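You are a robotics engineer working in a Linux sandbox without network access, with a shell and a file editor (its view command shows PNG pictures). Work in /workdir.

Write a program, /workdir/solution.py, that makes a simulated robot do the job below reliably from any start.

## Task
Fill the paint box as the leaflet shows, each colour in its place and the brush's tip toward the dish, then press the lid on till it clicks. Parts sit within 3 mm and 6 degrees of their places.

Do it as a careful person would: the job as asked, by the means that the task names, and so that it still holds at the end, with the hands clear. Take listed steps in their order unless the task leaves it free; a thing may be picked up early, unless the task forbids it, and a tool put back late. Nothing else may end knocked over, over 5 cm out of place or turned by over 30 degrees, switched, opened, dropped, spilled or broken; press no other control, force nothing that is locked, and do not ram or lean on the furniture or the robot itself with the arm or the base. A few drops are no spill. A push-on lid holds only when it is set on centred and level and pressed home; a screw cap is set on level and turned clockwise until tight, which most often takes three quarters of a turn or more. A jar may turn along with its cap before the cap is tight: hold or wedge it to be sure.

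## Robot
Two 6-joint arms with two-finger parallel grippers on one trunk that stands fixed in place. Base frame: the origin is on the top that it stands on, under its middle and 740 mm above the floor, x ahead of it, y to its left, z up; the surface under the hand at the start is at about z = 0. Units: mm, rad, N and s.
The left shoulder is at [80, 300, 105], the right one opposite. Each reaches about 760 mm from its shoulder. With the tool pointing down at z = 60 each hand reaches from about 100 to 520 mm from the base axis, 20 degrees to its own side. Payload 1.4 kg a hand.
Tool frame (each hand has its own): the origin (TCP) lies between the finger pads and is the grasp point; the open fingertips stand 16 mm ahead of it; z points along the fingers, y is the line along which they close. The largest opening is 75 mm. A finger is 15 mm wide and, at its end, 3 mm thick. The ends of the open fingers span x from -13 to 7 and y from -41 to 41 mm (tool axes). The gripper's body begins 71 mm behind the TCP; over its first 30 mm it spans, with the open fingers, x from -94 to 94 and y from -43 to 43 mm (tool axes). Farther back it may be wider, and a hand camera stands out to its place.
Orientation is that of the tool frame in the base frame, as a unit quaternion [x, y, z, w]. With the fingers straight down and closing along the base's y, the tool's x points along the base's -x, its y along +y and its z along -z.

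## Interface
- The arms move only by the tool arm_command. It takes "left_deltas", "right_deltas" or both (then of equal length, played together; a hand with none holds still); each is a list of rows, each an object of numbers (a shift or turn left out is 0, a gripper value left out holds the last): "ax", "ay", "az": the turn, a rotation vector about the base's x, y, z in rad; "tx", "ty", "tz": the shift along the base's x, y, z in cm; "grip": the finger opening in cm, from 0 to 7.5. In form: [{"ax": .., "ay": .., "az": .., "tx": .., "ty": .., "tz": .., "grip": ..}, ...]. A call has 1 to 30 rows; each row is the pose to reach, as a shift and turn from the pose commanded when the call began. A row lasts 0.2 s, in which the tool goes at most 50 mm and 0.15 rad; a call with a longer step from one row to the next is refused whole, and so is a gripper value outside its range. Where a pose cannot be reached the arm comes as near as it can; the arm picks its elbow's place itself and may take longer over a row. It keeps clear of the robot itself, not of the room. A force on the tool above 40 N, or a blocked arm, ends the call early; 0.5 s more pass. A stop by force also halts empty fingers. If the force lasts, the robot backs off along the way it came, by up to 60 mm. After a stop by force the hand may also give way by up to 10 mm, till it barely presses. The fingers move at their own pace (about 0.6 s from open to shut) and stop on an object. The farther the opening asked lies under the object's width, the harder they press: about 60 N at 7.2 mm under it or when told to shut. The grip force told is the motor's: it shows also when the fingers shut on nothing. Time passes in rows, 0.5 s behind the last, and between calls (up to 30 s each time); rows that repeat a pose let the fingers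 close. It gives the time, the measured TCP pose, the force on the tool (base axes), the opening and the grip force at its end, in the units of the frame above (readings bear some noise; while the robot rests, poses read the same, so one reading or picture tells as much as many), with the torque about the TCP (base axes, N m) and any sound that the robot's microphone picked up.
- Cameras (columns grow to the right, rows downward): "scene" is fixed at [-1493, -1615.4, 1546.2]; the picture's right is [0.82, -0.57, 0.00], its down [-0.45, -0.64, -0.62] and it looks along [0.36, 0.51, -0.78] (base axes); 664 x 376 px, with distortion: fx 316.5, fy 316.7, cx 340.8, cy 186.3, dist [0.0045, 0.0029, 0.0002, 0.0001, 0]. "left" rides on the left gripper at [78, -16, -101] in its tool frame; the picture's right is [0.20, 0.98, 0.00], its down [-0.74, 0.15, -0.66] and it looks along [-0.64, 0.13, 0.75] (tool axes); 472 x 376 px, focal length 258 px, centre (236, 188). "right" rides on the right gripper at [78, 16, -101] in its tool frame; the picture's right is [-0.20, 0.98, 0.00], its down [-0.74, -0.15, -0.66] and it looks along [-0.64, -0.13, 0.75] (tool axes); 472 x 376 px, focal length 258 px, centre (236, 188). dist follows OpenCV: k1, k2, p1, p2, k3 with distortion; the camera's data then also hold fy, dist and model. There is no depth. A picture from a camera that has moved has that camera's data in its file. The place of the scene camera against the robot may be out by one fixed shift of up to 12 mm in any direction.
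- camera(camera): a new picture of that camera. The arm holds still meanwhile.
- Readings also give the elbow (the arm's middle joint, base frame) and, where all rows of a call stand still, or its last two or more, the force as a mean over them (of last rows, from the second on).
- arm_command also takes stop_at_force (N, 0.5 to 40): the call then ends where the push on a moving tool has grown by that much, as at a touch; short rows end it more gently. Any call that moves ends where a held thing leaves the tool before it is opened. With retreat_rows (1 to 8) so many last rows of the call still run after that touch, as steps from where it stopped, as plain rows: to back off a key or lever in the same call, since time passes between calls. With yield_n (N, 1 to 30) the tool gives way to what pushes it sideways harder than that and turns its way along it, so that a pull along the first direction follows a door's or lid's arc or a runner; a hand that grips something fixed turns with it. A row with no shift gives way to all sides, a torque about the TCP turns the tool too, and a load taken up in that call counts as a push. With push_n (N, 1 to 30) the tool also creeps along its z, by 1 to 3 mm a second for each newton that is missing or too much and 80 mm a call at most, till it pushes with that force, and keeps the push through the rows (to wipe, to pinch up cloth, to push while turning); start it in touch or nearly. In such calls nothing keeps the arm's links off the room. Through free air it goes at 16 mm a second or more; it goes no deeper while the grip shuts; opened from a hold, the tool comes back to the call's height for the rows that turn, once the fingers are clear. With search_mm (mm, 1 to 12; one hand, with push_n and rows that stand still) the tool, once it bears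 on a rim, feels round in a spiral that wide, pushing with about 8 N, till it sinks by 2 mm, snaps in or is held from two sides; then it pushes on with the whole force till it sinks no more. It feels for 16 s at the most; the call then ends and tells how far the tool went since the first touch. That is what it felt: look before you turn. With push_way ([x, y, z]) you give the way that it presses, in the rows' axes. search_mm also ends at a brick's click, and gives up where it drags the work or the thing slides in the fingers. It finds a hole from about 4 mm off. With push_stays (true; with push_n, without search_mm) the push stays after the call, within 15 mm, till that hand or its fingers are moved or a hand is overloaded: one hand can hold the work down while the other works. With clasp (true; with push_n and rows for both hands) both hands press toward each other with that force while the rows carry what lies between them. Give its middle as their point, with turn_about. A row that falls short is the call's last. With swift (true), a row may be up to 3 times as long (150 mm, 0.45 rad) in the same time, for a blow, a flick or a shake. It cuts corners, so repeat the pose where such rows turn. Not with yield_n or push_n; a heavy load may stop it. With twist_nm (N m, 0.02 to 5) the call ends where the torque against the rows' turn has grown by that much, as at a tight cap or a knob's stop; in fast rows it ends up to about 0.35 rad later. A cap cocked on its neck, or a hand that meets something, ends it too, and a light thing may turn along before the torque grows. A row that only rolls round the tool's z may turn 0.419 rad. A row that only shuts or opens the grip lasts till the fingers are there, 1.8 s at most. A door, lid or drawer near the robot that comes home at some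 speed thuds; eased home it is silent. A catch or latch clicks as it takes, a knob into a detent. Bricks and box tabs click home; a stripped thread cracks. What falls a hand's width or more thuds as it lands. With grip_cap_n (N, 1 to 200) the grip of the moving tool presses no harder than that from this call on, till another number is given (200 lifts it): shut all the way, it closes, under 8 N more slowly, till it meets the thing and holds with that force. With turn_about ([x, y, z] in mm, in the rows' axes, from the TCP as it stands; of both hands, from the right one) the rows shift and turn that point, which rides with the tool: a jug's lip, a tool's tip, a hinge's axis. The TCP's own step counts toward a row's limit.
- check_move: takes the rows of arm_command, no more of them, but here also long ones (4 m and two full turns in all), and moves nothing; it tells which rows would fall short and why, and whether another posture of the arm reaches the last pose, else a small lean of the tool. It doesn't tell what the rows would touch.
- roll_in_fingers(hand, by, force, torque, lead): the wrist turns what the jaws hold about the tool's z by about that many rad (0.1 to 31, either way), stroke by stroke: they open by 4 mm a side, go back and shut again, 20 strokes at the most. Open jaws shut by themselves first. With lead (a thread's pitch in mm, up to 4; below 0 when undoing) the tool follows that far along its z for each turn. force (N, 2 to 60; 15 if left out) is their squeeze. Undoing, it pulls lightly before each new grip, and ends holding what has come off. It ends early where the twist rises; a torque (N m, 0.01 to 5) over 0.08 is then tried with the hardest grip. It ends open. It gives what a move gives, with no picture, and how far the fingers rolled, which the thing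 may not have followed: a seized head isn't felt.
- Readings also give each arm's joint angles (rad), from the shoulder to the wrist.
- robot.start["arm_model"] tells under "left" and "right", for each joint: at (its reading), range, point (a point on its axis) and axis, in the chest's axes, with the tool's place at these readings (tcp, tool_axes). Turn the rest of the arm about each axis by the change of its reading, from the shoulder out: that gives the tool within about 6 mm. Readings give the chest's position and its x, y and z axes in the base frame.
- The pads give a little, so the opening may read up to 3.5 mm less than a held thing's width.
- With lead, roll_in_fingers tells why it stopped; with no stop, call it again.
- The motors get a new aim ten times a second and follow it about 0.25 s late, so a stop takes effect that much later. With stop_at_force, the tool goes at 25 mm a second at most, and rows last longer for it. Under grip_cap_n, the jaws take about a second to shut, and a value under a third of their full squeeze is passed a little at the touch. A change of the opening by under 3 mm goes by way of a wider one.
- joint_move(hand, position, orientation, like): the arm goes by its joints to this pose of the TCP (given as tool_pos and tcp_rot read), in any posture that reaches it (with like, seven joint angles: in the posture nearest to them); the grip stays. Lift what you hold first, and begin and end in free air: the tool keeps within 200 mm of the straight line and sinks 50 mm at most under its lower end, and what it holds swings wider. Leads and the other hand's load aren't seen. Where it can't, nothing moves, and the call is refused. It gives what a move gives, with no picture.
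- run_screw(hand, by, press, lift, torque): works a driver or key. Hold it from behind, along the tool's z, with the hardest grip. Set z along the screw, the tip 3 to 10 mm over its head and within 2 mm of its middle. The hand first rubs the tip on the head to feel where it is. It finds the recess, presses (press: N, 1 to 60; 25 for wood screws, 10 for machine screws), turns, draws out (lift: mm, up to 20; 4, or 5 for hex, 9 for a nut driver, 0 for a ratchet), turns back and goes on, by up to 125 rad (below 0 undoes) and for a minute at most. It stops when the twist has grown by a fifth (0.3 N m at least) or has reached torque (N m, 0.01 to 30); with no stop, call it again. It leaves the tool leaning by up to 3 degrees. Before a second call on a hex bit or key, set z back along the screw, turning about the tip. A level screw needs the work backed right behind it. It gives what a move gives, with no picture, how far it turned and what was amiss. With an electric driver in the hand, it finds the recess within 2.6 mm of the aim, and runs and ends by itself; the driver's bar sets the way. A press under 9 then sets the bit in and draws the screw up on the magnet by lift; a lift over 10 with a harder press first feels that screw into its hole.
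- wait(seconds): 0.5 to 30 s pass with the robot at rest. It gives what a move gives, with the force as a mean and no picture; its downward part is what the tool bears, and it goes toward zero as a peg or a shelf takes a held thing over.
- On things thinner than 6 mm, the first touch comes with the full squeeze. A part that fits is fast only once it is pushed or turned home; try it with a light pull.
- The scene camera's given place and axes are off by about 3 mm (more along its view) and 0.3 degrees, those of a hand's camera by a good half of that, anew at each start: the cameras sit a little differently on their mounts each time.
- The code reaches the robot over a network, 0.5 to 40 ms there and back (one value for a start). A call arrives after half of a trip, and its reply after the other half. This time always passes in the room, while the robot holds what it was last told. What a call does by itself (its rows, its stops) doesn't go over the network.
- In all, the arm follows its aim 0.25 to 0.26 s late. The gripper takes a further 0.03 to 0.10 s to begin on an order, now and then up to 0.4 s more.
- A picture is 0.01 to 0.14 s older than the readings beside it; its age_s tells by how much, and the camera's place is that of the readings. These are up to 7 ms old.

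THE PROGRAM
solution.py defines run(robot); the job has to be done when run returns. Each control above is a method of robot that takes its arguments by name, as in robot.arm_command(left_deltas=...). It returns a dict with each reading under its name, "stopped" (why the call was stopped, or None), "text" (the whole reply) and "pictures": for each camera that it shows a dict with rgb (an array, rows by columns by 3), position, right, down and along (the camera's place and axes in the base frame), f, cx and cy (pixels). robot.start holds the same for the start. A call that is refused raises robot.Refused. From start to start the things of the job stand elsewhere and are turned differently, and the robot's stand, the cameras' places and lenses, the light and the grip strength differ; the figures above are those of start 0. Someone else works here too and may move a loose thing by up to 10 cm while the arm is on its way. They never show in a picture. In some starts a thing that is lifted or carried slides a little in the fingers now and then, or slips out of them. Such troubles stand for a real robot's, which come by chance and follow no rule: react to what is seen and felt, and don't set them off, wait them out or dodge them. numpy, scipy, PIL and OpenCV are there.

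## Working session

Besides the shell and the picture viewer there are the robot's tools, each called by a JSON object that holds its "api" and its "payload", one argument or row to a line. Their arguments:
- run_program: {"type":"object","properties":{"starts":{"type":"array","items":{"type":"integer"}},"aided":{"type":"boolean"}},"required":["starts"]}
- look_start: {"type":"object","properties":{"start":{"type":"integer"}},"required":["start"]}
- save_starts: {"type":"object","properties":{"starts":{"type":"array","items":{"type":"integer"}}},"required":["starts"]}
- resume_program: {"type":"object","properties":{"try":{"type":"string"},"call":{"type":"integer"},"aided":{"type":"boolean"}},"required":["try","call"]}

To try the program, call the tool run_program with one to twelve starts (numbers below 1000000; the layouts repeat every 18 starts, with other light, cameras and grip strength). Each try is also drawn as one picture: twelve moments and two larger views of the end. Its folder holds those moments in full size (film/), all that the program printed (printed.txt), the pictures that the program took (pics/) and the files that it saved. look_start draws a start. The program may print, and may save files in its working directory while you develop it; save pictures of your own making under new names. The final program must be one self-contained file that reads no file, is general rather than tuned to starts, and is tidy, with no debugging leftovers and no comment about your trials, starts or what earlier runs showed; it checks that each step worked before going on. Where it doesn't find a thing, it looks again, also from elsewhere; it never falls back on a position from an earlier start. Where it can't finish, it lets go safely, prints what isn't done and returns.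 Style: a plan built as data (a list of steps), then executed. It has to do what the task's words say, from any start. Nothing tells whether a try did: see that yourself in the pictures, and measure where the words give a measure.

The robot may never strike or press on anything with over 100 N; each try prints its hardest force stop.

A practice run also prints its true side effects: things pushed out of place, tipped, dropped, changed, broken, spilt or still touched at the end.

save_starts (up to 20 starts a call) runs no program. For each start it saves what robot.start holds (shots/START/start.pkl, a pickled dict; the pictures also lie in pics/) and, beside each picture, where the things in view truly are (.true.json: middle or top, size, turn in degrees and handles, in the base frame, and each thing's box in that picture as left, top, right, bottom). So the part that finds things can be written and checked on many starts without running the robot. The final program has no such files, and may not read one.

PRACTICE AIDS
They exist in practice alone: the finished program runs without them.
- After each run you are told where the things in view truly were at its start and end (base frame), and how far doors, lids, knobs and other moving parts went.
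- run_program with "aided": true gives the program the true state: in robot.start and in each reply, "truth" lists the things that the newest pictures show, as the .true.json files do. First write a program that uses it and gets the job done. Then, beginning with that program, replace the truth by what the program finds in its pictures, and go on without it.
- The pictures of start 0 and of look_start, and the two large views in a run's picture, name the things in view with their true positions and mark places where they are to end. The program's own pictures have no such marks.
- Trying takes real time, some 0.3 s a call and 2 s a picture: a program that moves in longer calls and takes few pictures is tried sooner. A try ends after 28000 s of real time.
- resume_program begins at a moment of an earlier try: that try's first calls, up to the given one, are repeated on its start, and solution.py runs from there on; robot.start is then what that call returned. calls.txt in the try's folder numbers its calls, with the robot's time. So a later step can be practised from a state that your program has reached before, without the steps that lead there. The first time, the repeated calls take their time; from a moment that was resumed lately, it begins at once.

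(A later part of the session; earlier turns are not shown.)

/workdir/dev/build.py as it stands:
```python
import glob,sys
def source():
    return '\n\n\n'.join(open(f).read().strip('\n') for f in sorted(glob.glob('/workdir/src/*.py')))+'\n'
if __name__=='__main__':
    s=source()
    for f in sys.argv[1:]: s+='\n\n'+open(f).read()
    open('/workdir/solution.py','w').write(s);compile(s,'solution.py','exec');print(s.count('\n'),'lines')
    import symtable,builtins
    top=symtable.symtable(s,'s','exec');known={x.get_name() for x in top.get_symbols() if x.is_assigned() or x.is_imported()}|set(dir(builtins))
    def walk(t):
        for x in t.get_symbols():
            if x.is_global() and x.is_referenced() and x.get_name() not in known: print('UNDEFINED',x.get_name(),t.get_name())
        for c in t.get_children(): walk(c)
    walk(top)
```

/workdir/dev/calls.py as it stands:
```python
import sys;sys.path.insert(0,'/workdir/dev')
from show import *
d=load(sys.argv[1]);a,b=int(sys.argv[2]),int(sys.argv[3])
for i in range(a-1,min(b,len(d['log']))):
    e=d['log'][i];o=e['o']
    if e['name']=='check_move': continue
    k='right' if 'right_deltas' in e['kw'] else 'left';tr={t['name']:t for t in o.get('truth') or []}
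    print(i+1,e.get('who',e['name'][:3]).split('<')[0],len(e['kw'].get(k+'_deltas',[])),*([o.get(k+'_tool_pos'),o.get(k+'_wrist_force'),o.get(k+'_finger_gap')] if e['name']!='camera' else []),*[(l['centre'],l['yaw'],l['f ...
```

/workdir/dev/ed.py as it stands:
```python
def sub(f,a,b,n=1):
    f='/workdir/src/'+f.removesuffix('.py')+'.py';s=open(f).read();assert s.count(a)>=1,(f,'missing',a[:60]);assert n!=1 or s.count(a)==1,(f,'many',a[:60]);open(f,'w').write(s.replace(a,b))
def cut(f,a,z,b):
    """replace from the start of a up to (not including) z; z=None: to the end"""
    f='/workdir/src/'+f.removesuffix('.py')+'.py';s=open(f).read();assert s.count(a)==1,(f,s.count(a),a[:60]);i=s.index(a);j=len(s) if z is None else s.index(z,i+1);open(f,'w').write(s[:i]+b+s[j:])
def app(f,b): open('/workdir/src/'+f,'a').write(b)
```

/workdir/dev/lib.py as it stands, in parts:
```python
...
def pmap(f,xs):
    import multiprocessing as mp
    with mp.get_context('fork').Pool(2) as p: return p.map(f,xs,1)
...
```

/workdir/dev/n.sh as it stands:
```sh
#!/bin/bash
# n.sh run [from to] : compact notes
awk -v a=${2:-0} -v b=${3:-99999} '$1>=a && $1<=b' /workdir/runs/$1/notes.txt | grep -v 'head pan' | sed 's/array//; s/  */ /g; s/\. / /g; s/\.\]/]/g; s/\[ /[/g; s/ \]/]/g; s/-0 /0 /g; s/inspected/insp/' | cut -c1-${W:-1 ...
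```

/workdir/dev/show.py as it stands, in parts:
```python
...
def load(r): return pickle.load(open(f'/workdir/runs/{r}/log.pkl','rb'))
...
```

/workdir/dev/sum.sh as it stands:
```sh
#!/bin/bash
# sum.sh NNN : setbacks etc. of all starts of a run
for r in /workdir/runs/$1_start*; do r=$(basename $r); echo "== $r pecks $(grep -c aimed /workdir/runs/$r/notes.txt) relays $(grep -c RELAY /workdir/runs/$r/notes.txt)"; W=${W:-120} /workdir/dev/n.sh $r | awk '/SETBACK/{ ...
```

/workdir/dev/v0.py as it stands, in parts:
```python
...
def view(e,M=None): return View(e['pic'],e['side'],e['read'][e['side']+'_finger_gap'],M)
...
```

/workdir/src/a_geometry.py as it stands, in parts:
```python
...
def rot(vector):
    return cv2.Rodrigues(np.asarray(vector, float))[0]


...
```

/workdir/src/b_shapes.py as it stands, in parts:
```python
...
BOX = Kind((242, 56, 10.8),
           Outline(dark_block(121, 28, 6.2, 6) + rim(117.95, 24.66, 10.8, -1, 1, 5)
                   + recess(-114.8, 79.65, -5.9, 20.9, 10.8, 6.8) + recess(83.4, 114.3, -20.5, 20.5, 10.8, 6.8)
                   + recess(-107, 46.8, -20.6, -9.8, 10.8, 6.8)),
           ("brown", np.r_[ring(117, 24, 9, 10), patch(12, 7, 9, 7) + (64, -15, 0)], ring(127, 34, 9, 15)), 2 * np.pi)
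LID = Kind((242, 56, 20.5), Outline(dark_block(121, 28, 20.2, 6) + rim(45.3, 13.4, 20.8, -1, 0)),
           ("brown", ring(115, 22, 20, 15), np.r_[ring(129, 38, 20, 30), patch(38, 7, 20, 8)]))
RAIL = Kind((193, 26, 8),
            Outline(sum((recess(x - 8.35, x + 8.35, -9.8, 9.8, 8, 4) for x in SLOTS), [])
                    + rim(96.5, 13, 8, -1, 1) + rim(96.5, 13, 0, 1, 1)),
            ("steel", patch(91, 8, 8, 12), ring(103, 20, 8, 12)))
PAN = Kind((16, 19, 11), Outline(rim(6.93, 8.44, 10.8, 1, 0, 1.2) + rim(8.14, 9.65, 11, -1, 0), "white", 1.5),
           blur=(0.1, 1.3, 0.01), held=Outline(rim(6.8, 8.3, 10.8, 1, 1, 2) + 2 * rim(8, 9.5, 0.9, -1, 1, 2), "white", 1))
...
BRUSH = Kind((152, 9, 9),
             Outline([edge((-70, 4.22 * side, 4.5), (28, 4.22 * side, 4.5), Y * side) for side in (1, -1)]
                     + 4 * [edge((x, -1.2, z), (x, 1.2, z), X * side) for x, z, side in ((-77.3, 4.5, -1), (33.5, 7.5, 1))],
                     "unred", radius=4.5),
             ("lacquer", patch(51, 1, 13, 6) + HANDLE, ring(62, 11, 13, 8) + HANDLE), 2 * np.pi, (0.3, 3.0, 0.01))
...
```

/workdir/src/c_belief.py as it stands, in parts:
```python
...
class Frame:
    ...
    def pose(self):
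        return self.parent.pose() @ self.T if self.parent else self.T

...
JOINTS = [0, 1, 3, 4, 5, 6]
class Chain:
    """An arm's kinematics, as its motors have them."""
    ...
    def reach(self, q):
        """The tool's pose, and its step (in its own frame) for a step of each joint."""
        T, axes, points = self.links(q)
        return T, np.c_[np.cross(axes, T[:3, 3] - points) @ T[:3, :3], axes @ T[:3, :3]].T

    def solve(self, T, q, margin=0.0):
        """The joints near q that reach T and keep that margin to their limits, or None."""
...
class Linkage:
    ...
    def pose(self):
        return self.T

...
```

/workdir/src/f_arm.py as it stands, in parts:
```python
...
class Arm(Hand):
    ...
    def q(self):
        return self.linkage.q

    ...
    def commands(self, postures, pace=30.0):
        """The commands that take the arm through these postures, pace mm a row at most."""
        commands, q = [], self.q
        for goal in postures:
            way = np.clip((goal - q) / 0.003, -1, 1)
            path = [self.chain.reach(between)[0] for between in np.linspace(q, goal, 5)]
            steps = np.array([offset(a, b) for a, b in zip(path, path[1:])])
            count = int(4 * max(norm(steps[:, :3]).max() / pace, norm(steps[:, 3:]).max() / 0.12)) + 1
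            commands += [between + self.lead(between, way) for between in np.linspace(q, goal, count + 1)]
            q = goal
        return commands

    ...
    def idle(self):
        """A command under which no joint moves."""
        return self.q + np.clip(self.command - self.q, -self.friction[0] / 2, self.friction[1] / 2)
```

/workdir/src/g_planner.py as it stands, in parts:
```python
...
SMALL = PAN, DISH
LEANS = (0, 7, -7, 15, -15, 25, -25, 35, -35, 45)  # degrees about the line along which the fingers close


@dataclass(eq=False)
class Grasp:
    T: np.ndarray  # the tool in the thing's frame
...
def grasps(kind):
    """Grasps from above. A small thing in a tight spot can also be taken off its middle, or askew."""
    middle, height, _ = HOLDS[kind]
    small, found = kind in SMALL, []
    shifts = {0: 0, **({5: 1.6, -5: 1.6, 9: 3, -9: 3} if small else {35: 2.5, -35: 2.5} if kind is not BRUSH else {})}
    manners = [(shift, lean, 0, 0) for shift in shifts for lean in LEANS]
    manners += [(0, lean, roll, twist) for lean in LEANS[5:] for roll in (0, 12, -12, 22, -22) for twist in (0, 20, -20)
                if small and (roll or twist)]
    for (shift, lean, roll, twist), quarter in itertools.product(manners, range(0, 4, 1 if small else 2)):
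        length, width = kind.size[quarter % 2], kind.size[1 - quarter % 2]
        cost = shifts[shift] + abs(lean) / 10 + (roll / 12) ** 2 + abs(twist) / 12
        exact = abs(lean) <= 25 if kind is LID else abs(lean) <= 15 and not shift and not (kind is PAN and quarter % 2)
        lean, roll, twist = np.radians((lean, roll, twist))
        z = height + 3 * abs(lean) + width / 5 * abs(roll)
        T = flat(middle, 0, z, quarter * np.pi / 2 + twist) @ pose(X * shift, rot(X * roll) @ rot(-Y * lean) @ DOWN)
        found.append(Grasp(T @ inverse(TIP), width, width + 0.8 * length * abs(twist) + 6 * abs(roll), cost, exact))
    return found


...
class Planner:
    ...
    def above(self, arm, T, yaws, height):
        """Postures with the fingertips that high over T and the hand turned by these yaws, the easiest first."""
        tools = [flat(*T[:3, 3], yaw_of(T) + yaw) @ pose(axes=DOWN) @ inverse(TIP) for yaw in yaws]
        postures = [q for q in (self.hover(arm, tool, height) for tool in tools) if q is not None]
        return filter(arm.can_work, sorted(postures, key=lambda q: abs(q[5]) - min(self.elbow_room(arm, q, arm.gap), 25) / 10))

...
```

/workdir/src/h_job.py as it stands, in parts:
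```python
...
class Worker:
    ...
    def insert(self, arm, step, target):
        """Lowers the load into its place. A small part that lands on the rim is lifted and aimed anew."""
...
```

```bash
cd /workdir; dev/sum.sh 026 | grep -v -E "heard: snap|^[0-9][0-9] REVIEWED|missing"
```

```text
== 026_start40 pecks 16 relays 2
854 REVIEWED {}
== 026_start41 pecks 17 relays 2
536 REPLY stopped in row 11 (left hand): the held thing left the tool; the commanded pose is now the measured one ['stop
536 ! left arm was stopped on its way
543 search green True [378 36 0] [376.0, 26.0, 6.0]
849 REVIEWED {}
== 026_start44 pecks 15 relays 1
773 REVIEWED {}
== 026_start45 pecks 19 relays 0
112 insp BRR (inf, ([3.3, 0 , 1.8, -0.3, -1.2, 0.1])) [-14.6 6.9 6 0 1 18]
112 ! rail notflat
164 insp BRR (3.8, ([1.5, 0.4, 1.8, -0.2, -1.2, 0.1])) [-16 7.1 6 0 1 18]
164 ! rail notflat
193 ! rail is not between the fingers
249 insp BRR (3.3, ([-1.9, 0.3, 1.6, 0.2, 1 , -0.2])) [-19.3 8.4 6 0 1 18]
249 ! rail notflat
310 insp BRR (3.8, ([2.3, -0.1, 1.8, -0.2, -1.2, 0])) [-16 7.1 6 0 1 18]
310 ! rail notflat
371 ! yellow gone
944 REFUSED arm_command row 1 steps farther than a row can; nothing moved
944 ! right arm was stopped on its way
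1020 REVIEWED {}
== 026_start46 pecks 14 relays 2
407 REPLY stopped in row 1 (left hand): the force on the tool passed its limit at 40 N (the readings are from after the 
743 REVIEWED {}
== 026_start47 pecks 21 relays 2
427 insp BRP (inf, ([-0.1, -2.2, 2.6, -13.6, -0.1, -2.2])) [-46.1 6.7 9 -2 16 25]
427 ! pink notflat
437 ! pink gone
447 search pink True [242 18 11] [239.0, 13.0, 17.0]
957 REVIEWED {}
== 026_start53 pecks 20 relays 0
341 ! right arm does not reach there
350 ! right arm does not reach there
850 REVIEWED {}
== 026_start69 pecks 23 relays 1
902 REVIEWED {}
```

```bash
cd /workdir && W=135 dev/n.sh 026_start45 60 370; python3 dev/calls.py 026_start45 936 948; echo;  W=135 dev/n.sh 026_start46 370 430; python3 dev/calls.py 026_start46 398 412
```

```text
60 missing []
65 REVIEWED {}
70 pick rail left direct cost 0.0 grasp 0.0 26 42.0 [380 179 0]
98 aimed BRR [-1.7 0.3 6.5 -0.5 -1 0.1]
100 down BRR [-1.3 0.1 2.9 -0.9 0.3 0.1] F 4.5 [-14.6 6.9 6 0 1 18]
112 insp BRR (inf, ([3.3, 0 , 1.8, -0.3, -1.2, 0.1])) [-14.6 6.9 6 0 1 18]
112 SETBACK the rail does not lie flat in its place
119 pick rail left direct cost 0.5 grasp 0.0 26 42.0 [190 135 9]
150 aimed BRR [1.1 -0.2 6.4 0.2 0.4 0]
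152 down BRR [0.2 0 2.7 0.5 -0.4 -0.1] F 8.3 [-16 7.1 6 0 1 18]
164 insp BRR (3.8, ([1.5, 0.4, 1.8, -0.2, -1.2, 0.1])) [-16 7.1 6 0 1 18]
164 SETBACK the rail does not lie flat in its place
171 pick rail right direct cost 1.0 grasp 0.0 26 42.0 [188 136 9]
193 SETBACK the rail is not between the fingers
201 pick rail right direct cost 1.5 grasp 0.0 26 42.0 [188 136 9]
237 aimed BRR [-1.5 0.6 6 -0.5 1.1 -0.1]
241 down BRR [-1.8 0.2 2.8 -1.2 1.1 -0.2] F 1.1 [-19.3 8.4 6 0 1 18]
249 insp BRR (3.3, ([-1.9, 0.3, 1.6, 0.2, 1 , -0.2])) [-19.3 8.4 6 0 1 18]
249 SETBACK the rail does not lie flat in its place
256 pick rail left direct cost 2.7 grasp 0.7 26 42.0 [186 137 8]
296 aimed BRR [-0.3 -0.4 5.7 0.3 0.7 0.1]
298 down BRR [-0.5 -0.2 2.7 0.4 -0.5 0] F 7.7 [-15.2 7.7 6 0 1 18]
310 insp BRR (3.8, ([2.3, -0.1, 1.8, -0.2, -1.2, 0])) [-16 7.1 6 0 1 18]
310 SETBACK the rail does not lie flat in its place
317 pick rail left direct cost 3.2 grasp 0.7 26 42.0 [190 135 9]
353 aimed BRR [1.1 -0.5 6.7 0.1 0.2 -0.1]
355 down BRR [-1 0 2 0.4 0.1 -0.2] F 5.6 [-17.4 7.4 6 0 1 16]
363 insp BRR (0.4, ([-0.2, 0.3, -0.1, -0.5, 0.2, -0.1])) [-17.4 7.4 6 0 0 14]
368 pick yellow left direct cost 2.3 grasp 0.0 19 35.0 [263 546 0]
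936 nudge 4 [464.1, -24.0, 24.4] [-2.5, -1.8, 0.2] 55.5
937 nudge 4 [464.0, -24.0, 25.0] [1.4, 1.7, 1.3] 55.5
938 nudge 4 [460.3, -26.6, 20.1] [-4.3, -3.8, -1.4] 55.5
939 nudge 4 [464.8, -23.5, 25.2] [3.6, 1.6, 0.2] 55.5
940 nudge 4 [461.6, -25.3, 24.1] [0.7, 0.9, -0.2] 55.5
941 snap 0
942 grip 3 [461.9, -25.5, 24.2] [1.6, 0.4, -0.2] 38.8
943 move 11 [481.5, -13.9, 70.4] [-3.6, -2.6, -2.3] 38.8
945 recover 3 [189.9, 390.3, 146.5] [0.6, 0.5, 0.5] 13.9
946 recover 3 [482.1, -14.7, 67.0] [0.3, 1.0, 0.5] 38.8

382 aimed BRB [1.3 0.9 7.2 -0.2 0.4 -0]
386 down BR- [-0.2 -0.6 0.1 -1 2.1 0] F 6.0 [-7.9 8.1 9 0 2 21]
394 insp BRB (0.4, ([-0.1, -0.3, 0.3, -0.4, -0.3, -0.1])) [-7.9 8.1 9 0 0 20]
397 pick teal left RELAY cost 11.3 grasp 4.2 19 39.47 [96 182 0]
407 REPLY stopped in row 1 (left hand): the force on the tool passed its limit at 40 N (the readings are from after the stop); the comm
422 aside [289 146 0]
427 pick teal left direct cost 0.0 grasp 0.0 19 35.0 [289 146 0]
399 move 14 [112.2, 174.6, 72.0] [0.5, 0.3, 1.4] 39.0
400 snap 0
401 move 6 [101.8, 185.2, 43.4] [0.7, -0.7, 1.8] 39.0
402 snap 0
403 nudge 4 [98.2, 185.2, 38.0] [-0.5, 0.0, 0.4] 39.0
404 nudge 4 [98.5, 183.6, 29.3] [0.6, 0.4, 0.1] 39.0
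405 nudge 4 [98.1, 185.0, 27.8] [0.0, -0.7, 2.3] 39.0
406 snap 0
407 grip 3 [99.4, 185.1, 29.1] [0.4, 0.1, 1.0] 17.9
408 move 12 [110.5, 172.1, 73.3] [-0.4, -0.7, -1.6] 17.9
```

```bash
cd /workdir && cat dev/show.py | tail -30; cat > /tmp/q.py <<'E'
import sys;sys.path.insert(0,'/workdir/dev')
from show import *
d=load('026_start46');print(d['log'][406]['o']['text'][:700]);print(d['log'][404]['o']['left_joint angles'])
d=load('026_start45')
for i in range(941,950):
    e=d['log'][i];o=e['o'];print(i+1,e['who'],o.get('right_joint angles'),len(e['kw'].get('right_deltas',[])))
r=d['log'][943]['kw']['right_deltas'];print(np.array([list(x.values()) for x in r]).round(2)[::3])
E
python3 /tmp/q.py; FULL=1 python3 dev/show.py 026_start46 400 402 406 && echo ok
```

```text
# show.py run idx... : crops of logged pictures (nearest at or before idx) with believed outlines; env K scale, FULL=1
import sys;sys.path.insert(0,'/workdir/dev')
from lib import *
def load(r): return pickle.load(open(f'/workdir/runs/{r}/log.pkl','rb'))
def restore(d,i):
    while 'state' not in d['log'][i]: i-=1
    e=d['log'][i];s=e['state'];B=Belief();h=Hand(B,d['start'],s['side']);W=World(B);h.gap=s['gap'];h.camera.T=s['mount'];h.tool.T=inverse(h.linkage.T)@s['cam']@inverse(s['mount'])
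    B.P*=0;h.place=lambda *a:None
    for n,T in s['poses'].items(): W.things[n].assume(None,T,[.5,.5,.5,.01,.01,.01]);W.things[n].known=True
    if s.get('load'): W.things[s['load']].attach(h.tool)
    return i,s,W,View(e['o']['pictures'][s['side']],h)
if __name__=='__main__':
    ims=[];lab=[];full=os.environ.get('FULL');k=int(os.environ.get('K',1 if full else 3))
    for a in sys.argv[1:]:
        if '_' in a: d=load(a);continue
        i,s,W,v=restore(d,min(int(a),len(d['log']))-1);im=overlay(W,v,k,None if not os.environ.get('RAW') else [])
        ims.append(im if full else im[130*k:300*k,155*k:317*k]);lab.append(f"{i+1} "+' '.join(f"{n}:{s['seen'].get(n)}" for n in s['need']))
        for n in s['need']:
            t=W.things[n];f=W.match(v,t) if t.known else None
            if not s['seen'].get(n): print(i+1,n,s['seen'].get(n),f and (round(f.share,2),round(f.extent,2),W.paint_of(v,f.T),offset(t.seen_from(v.hand.camera)[0],f.T)))
    cv2.imwrite('/tmp/a.png',montage(ims,min(len(ims),1950//ims[0].shape[1]),lab))
clock: 455.4
left_tool_pos: [99.4, 185.1, 29.1]
left_tcp_rot: [0.531, 0.8, 0.157, -0.231]
left_wrist_force: [0.4, 0.1, 1.0]
left_mean force: [0.36, -0.7, 2.34]
left_wrist_torque: [-0.02, 0.0, -0.04]
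left_finger_gap: 17.9
left_finger_force: 45.9
left_joint angles: [1.21, 0.255, 0.0, 2.206, 1.248, 1.557, 0.033]
left_elbow: [88.6, 219.5, 359.6]
right_tool_pos: [185.9, -386.0, 142.0]
right_tcp_rot: [0.303, 0.953, 0.0, 0.016]
right_wrist_force: [0.0, -0.5, -0.7]
right_mean force: [-0.37, -0.16, -0.47]
right_wrist_torque: [-0.05, 0.0, 0.01]
right_finger_gap: 0.0
right_finger_force: 43.6
right_joint angles: [-0.611, -0.316, 0.0, 2.016, 1.408, 1.56, 0.005]
right_elbow: [9.8, -265.1, 356.8]
left join
[1.208, 0.257, 0.0, 2.21, 1.243, 1.55, 0.033]
942 grip<seize [0.616, 0.949, 0.0, 0.822, 1.23, 1.457, -0.665] 3
943 move<rise [0.613, 1.018, 0.0, 0.51, 1.381, 1.459, -0.667] 11
944 hindrance<way<travel None 17
945 recover [0.613, 1.019, 0.0, 0.503, 1.379, 1.459, -0.667] 0
946 recover [0.611, 1.028, 0.0, 0.504, 1.381, 1.459, -0.665] 3
947 hindrance<can_work<<genexpr> None 9
948 hindrance<way<travel None 17
949 move<travel<approach [0.997, 0.593, 0.0, 1.232, 1.262, 1.641, 1.58] 19
950 snap<confirm<approach None 0
[[  2.08   1.56   2.26   0.08  -0.13  -0.01]
 [ -2.71   3.81   2.42   0.07  -0.04  -0.35]
 [ -7.33   6.03   2.62   0.06   0.02  -0.7 ]
 [-11.57   8.07   2.76   0.04   0.07  -1.05]
 [-15.3    9.75   2.76   0.04   0.1   -1.4 ]
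 [-18.44  10.87   2.58   0.05   0.12  -1.75]]
ok
```

View /tmp/a.png

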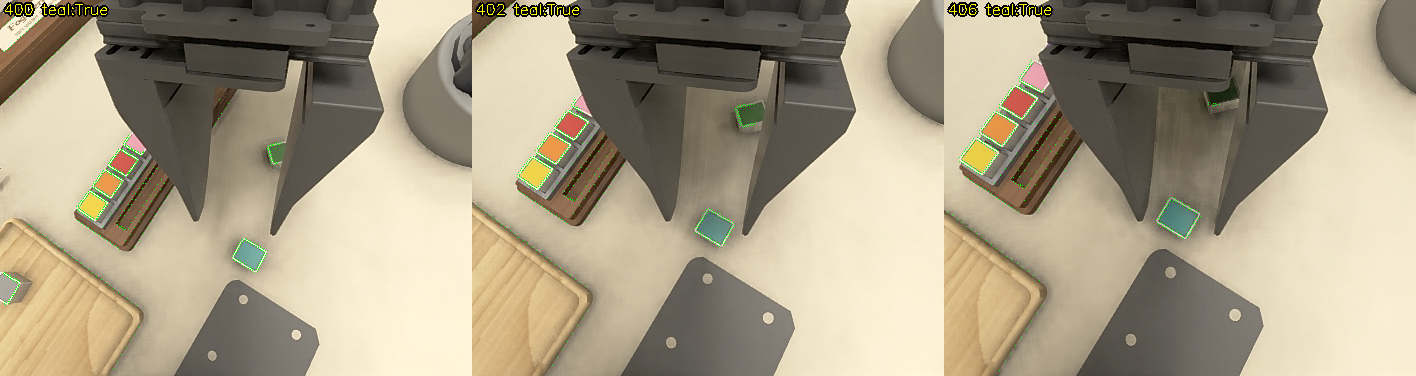

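```bash
cd /workdir && cat > /tmp/q.py <<'E'
import sys;sys.path.insert(0,'/workdir/dev')
from show import *
d=load('026_start45')
ch=Chain(d['start'],'right');cmd=ch.zero;T=ch.reach(cmd)[0]
for i,e in enumerate(d['log'][:950]):
    if e['name']=='arm_command' and 'right_deltas' in e['kw']:
        for r in e['kw']['right_deltas']:
            U=pose(T[:3,3]+10*np.array([r['tx'],r['ty'],r['tz']]),rot(np.array([r['ax'],r['ay'],r['az']]))@T[:3,:3]);c=ch.solve(U,cmd,-.1);cmd=cmd if c is None else c
        T=U;q=np.array(e['o']['right_joint angles'])[JOINTS]
        if i>922 or 170<i<200: print(i+1,e['who'][:12],((cmd-q)*1e3).round(),q.round(2),T[:3,3].round(),e['o']['right_wrist_force'],e['o']['right_finger_gap'])
E
python3 /tmp/q.py;  W=135 dev/n.sh 026_start45 915 1000; FULL=1 python3 dev/show.py 026_start45 98 150 296 353 && echo ok
```

```text
175 move<travel< [ -5.  38. -42.  -1. -14.  13.] [1.21 0.7  1.09 1.32 1.55 1.79] [182. 155.  70.] [-1.6, -3.8, -1.1] 42.5
177 move<seize [ -9. -27.   4. -11. -11.  15.] [1.19 0.69 1.22 1.18 1.55 1.8 ] [190. 147.  56.] [0.7, 2.8, 1.0] 42.5
179 nudge<trim<s [ -5.  22.   2. -13. -13.   6.] [1.19 0.7  1.23 1.17 1.54 1.8 ] [186. 149.  30.] [-0.7, -1.6, 1.7] 42.5
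180 nudge<trim<s [-5.  7.  2. -8. -6.  5.] [1.19 0.7  1.23 1.16 1.54 1.8 ] [188. 150.  37.] [0.4, 0.4, 0.6] 42.5
181 nudge<trim<s [-5.  6.  2. 21. -5.  5.] [1.19 0.7  1.23 1.16 1.54 1.8 ] [185. 143.  36.] [0.1, 1.5, 1.1] 42.5
182 nudge<trim<s [-5.  6.  2. 19. -5.  5.] [1.19 0.7  1.23 1.16 1.54 1.8 ] [185. 143.  36.] [0.2, 2.0, 0.5] 42.5
183 nudge<trim<s [-3.  6.  2. 20. -5.  5.] [1.19 0.7  1.23 1.16 1.54 1.8 ] [185. 143.  36.] [-0.3, 1.5, 1.2] 42.5
184 nudge<trim<s [-3.  6.  2. 22. -5.  5.] [1.19 0.7  1.23 1.16 1.54 1.8 ] [185. 143.  36.] [0.7, 1.9, 0.5] 42.5
185 nudge<trim<s [-3.  6. -0. 10. -5.  5.] [1.19 0.7  1.23 1.18 1.54 1.8 ] [185. 142.  36.] [-0.1, 0.9, 0.3] 42.5
186 nudge<trim<s [ -3.   5.  -0. -17.  -5.   5.] [1.19 0.7  1.23 1.17 1.54 1.8 ] [188. 150.  37.] [0.0, -0.5, -0.2] 42.5
187 nudge<trim<s [-3. 26. -0. -8. -5.  5.] [1.19 0.71 1.23 1.16 1.54 1.8 ] [187. 149.  24.] [1.0, 0.3, 1.5] 42.5
188 nudge<trim<s [-3. 20. -0. 12. -5.  5.] [1.19 0.72 1.23 1.16 1.54 1.8 ] [185. 143.  23.] [-1.6, -2.6, 0.2] 42.5
189 nudge<trim<s [ -3. -30.   2. -12.  -6.   5.] [1.19 0.71 1.23 1.16 1.54 1.8 ] [189. 153.  48.] [0.5, 2.2, -0.3] 42.5
190 nudge<trim<s [ -3. -11.   2.  14.  -4.   5.] [1.19 0.72 1.23 1.16 1.54 1.8 ] [186. 145.  38.] [-1.1, 0.8, -0.5] 42.5
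192 grip<seize [ -3. -11.   2.   7.  -4.   5.] [1.19 0.72 1.23 1.17 1.54 1.8 ] [186. 145.  38.] [0.4, -1.0, 0.2] 33.3
193 grip<seize [ -3. -11.  -0.   8.  -4.   5.] [1.19 0.72 1.23 1.17 1.54 1.8 ] [186. 145.  38.] [0.8, 1.5, 0.8] 42.0
195 recover [-3. -9. -0.  6. -4.  5.] [1.19 0.71 1.23 1.17 1.54 1.8 ] [186. 146.  38.] [-0.3, -0.3, 0.3] 42.0
196 move<rise<re [  1.  -9. -11.  11.   2.   0.] [1.19 0.7  1.08 1.32 1.54 1.8 ] [185. 147.  81.] [-1.0, -1.4, -1.4] 42.0
930 move<travel< [ -3.  32. -32.  24. -13. -19.] [ 0.63  0.96  0.62  1.41  1.46 -0.66] [457. -22.  62.] [-5.2, -2.8, -1.1] 55.5
932 move<seize [ -6. -40.  14. -19.   7. -14.] [ 0.61  0.95  0.78  1.27  1.46 -0.67] [471. -30.  52.] [3.7, 3.8, 0.8] 55.5
934 move<seize [  5. -30.  -5.  -3. -10.  -1.] [ 0.62  0.93  0.83  1.23  1.46 -0.66] [463. -20.  46.] [3.9, 2.4, 0.6] 55.5
935 nudge<trim<s [  3. -38.  -3. -17.  -7.  -1.] [ 0.62  0.93  0.83  1.23  1.46 -0.66] [467. -19.  51.] [2.8, 2.5, -1.0] 55.5
936 nudge<trim<s [ 2. 25. -7. -9. -7. -1.] [ 0.62  0.94  0.83  1.21  1.46 -0.66] [464. -21.  14.] [-2.5, -1.8, 0.2] 55.5
937 nudge<trim<s [ 2.  4. -2. 19. -7. -1.] [ 0.62  0.95  0.83  1.22  1.46 -0.66] [459. -25.  23.] [1.4, 1.7, 1.3] 55.5
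938 nudge<trim<s [ 2. 19. -9. 12. -5. -1.] [ 0.62  0.95  0.83  1.23  1.46 -0.66] [457. -27.  13.] [-4.3, -3.8, -1.4] 55.5
939 nudge<trim<s [  2. -38.   5. -14.  -7.  -1.] [ 0.62  0.95  0.82  1.22  1.46 -0.66] [468. -19.  42.] [3.6, 1.6, 0.2] 55.5
940 nudge<trim<s [  2. -13.   2.  14.  -7.  -1.] [ 0.62  0.95  0.82  1.23  1.46 -0.66] [458. -26.  30.] [0.7, 0.9, -0.2] 55.5
942 grip<seize [  2. -13.   2.  14.  -5.  -1.] [ 0.62  0.95  0.82  1.23  1.46 -0.66] [458. -26.  30.] [1.6, 0.4, -0.2] 38.8
943 move<rise [ -1.  27. -24. 112.  -1.   3.] [ 0.61  1.02  0.51  1.38  1.46 -0.67] [461. -28.  63.] [-3.6, -2.6, -2.3] 38.8
946 recover [ 1. -5. -3.  6. -1.  1.] [ 0.61  1.03  0.5   1.38  1.46 -0.66] [481. -14.  70.] [0.3, 1.0, 0.5] 38.8
949 move<travel< [  8. -39.  26. -23.  14.  18.] [1.   0.59 1.23 1.26 1.64 1.58] [268.  83.  87.] [2.5, 3.5, 1.0] 38.8
921 insp BRB (1.0, ([0.1, -0.7, 1 , 0 , 0 , -0.4])) [-29 -16 6 0 0 16]
926 pick dish right direct cost 0.7 grasp 0.7 40 56.0 [456 -36 -0]
944 REFUSED arm_command row 1 steps farther than a row can; nothing moved
944 SETBACK the right arm was stopped on its way
981 aimed B-D [0 0.4 5.9 -0.4 0.7 -0.2]
984 down B-D [0.2 -0.3 5.3 -0.8 0.7 -0.1] F 3.5 [99.6 0.8 10 0 1 23]
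999 aimed B-D [-0.8 0.7 6.8 -0.3 1 -0.2]
ok
```

View /tmp/a.png

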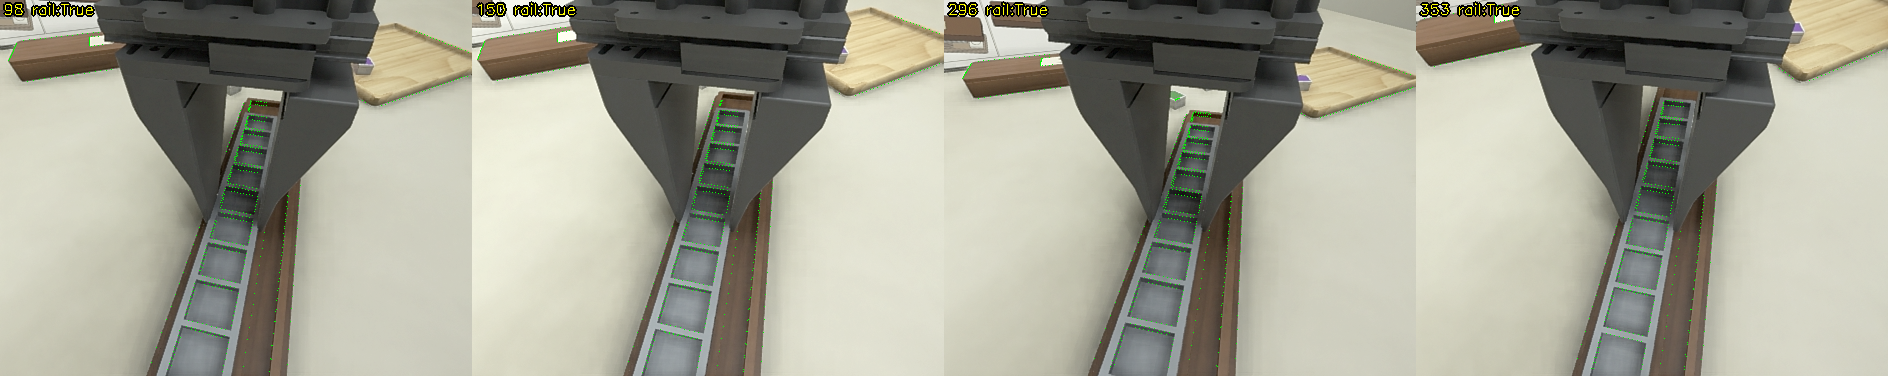

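```bash
cd /workdir && cat > dev/lag.py <<'E'
# lag.py RUNS : calls after which a joint lags its command by much
import sys;sys.path.insert(0,'/workdir/dev')
from show import *
def one(run):
    d=load(run);out=[]
    for side in ('left','right'):
        ch=Chain(d['start'],side);cmd=ch.zero;T=ch.reach(cmd)[0]
        for i,e in enumerate(d['log']):
            if e['name']=='arm_command' and side+'_deltas' in e['kw']:
                for r in e['kw'][side+'_deltas']:
                    U=pose(T[:3,3]+10*np.array([r['tx'],r['ty'],r['tz']]),rot(np.array([r['ax'],r['ay'],r['az']]))@T[:3,:3]);c=ch.solve(U,cmd,-.1);cmd=cmd if c is None else c
                T=U;q=np.array(e['o'][side+'_joint angles'])[JOINTS];t=e['o']['text']
                if e['o']['stopped'] or 'out of reach' in t or 'now the measured' in t: cmd=q;T=ch.reach(q)[0];continue
                if abs(cmd-q)[[0,2,3,4,5]].max()>.06 and 'press' not in e['who']: out.append(f"{run} {i+1} {side[0]} {e['who'][:16]} {((cmd-q)*1e3).round()} {q.round(2)} {e['o'][side+'_wrist_force']} {e['o'][side+'_wrist_torque']} n{len(e['kw'][side+'_deltas'])}")
    return out
if __name__=='__main__':
    for o in pmap(one,[os.path.basename(a) for a in sys.argv[1:]]):
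        for l in o: print(' '.join(l.split()))
E
python3 dev/lag.py runs/026* runs/025* | head -30
```

```text
026_start41 336 r move<travel<seiz [ 4. 47. -69. 10. -15. -10.] [ 0.39 0.92 0.73 1.45 1.32 -1.04] [-4.8, -1.7, -0.5] [-0.07, 0.04, -0.06] n22
026_start44 321 r move<travel<seiz [ 3. 48. -70. 41. 14. -15.] [ 0.74 1. 0.64 1.45 1.8 -1.62] [-2.9, -3.2, -0.8] [0.07, -0.01, -0.02] n28
026_start45 943 r move<rise [ -1. 27. -24. 112. -1. 3.] [ 0.61 1.02 0.51 1.38 1.46 -0.67] [-3.6, -2.6, -2.3] [0.17, -0.2, 0.04] n11
026_start53 347 r move<travel<appr [ 8. 54. -89. 55. -12. 5.] [ 1.11 1.08 0.35 1.34 1.44 -0.44] [-1.2, -2.0, -0.9] [0.02, -0.06, -0.03] n4
026_start53 552 r move<travel<appr [ 2. 55. -76. 43. 14. 15.] [ 1.1 0.97 0.55 1.44 1.5 -0.48] [-1.1, -6.2, -2.5] [0.05, 0.0, 0.04] n13
025_start43 557 l nudge<trim<seize [ -4. 41. -64. 35. 7. 3.] [-0.37 1.13 0.64 1.36 1.16 1.62] [2.0, 2.1, 1.6] [-0.03, 0.03, -0.02] n4
025_start43 415 r move<travel<insp [ -9. 52. -131. 60. -13. 13.] [ 1.26 1.06 0.4 1.42 1.57 -0.39] [0.9, 2.4, 0.6] [-0.05, -0.06, 0.02] n17
025_start48 1038 l move<travel<sear [ 17. -23. 13. 29. 10. 66.] [ 0.29 -0.34 1.95 1.48 1.57 1.94] [0.9, 0.1, 1.4] [-0.02, 0.0, -0.05] n24
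025_start49 294 l move<rise [ 3. 43. -49. 69. 2. 3.] [ 1.03 1.03 0.47 1.4 1.45 -0.91] [-3.1, 4.7, -1.8] [-0.12, -0.05, 0.0] n12
025_start49 833 r move<travel<seiz [ -4. 51. -80. 35. -20. -9.] [0.22 0.96 0.79 1.26 1.17 1.89] [-4.3, -1.3, -0.9] [-0.07, 0.02, 0.02] n22
025_start49 847 r move<rise [ 1. 25. -82. 61. 0. -11.] [0.21 0.99 0.82 1.24 1.16 1.88] [-2.9, -0.9, -1.3] [-0.01, -0.04, 0.03] n11
025_start52 194 r move<travel<appr [ -4. 49. -71. 48. -18. -21.] [ 1.1 0.9 0.71 1.25 1.47 -0.5 ] [-3.1, -5.0, -1.6] [0.03, -0.07, -0.02] n20
025_start52 255 r move<rise<releas [ -0. 51. -71. 41. -1. -0.] [ 1.08 0.93 0.66 1.28 1.46 -0.51] [-3.1, -6.1, -2.3] [0.02, -0.02, -0.03] n11
025_start53 333 r move<travel<appr [ -1. 44. -66. 43. 13. 14.] [ 1.11 1.09 0.33 1.36 1.45 -0.45] [-1.0, -2.1, -0.4] [0.06, -0.02, 0.01] n4
```

```bash
cd /workdir && cat > /tmp/e.py <<'E'
import sys;sys.path.insert(0,'/workdir/dev')
from ed import *
sub('g_planner','''LEANS = (0, 7, -7, 15, -15, 25, -25, 35, -35, 45)  # degrees about the line along which the fingers close
''','''LEANS = (0, 7, -7, 15, -15, 25, -25, 35, -35, 45)  # degrees about the line along which the fingers close
# Shifts of a grasp away from the camera's side, with their costs. The rail is best held with its near end in view.
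SHIFTS = {**dict.fromkeys(SMALL, {0: 0, 5: 1.6, -5: 1.6, 9: 3, -9: 3}), BRUSH: {0: 0},
          **dict.fromkeys((LID, BOX), {0: 0, 35: 2.5, -35: 2.5}), RAIL: {-47: 0, 0: 3, 35: 4}}
''')
sub('g_planner','''    small, found = kind in SMALL, []
    shifts = {0: 0, **({5: 1.6, -5: 1.6, 9: 3, -9: 3} if small else {35: 2.5, -35: 2.5} if kind is not BRUSH else {})}
''','''    small, shifts, found = kind in SMALL, SHIFTS[kind], []
''')
sub('g_planner','''        exact = abs(lean) <= 25 if kind is LID else abs(lean) <= 15 and not shift and not (kind is PAN and quarter % 2)
''','''        exact = abs(lean) <= (25 if kind is LID else 15) and not (small and shift or kind is PAN and quarter % 2)
''')
sub('g_planner','"""Grasps from above. A small thing in a tight spot can also be taken off its middle, or askew."""','"""Grasps from above. A small thing in a tight spot can also be taken askew."""')
sub('f_arm','commands, q = [], self.q','commands, q = [self.idle()], self.q')
E
python3 /tmp/e.py && printf 'PLAN[:] = PLAN[:2]\nrun = recorded(run)\n' > dev/railonly.py && python3 dev/build.py dev/rec.py dev/railonly.py && python3 dev/dry.py 0 9 2>&1 | tail -4; python3 dev/tplan.py | cut -c1-170 | grep -E "rail|\[no"
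```

```text
1992 lines
The paint box is filled and its lid has clicked shut.
9 257 calls 15 s
The paint box is filled and its lid has clicked shut.
0 296 calls 29 s
```

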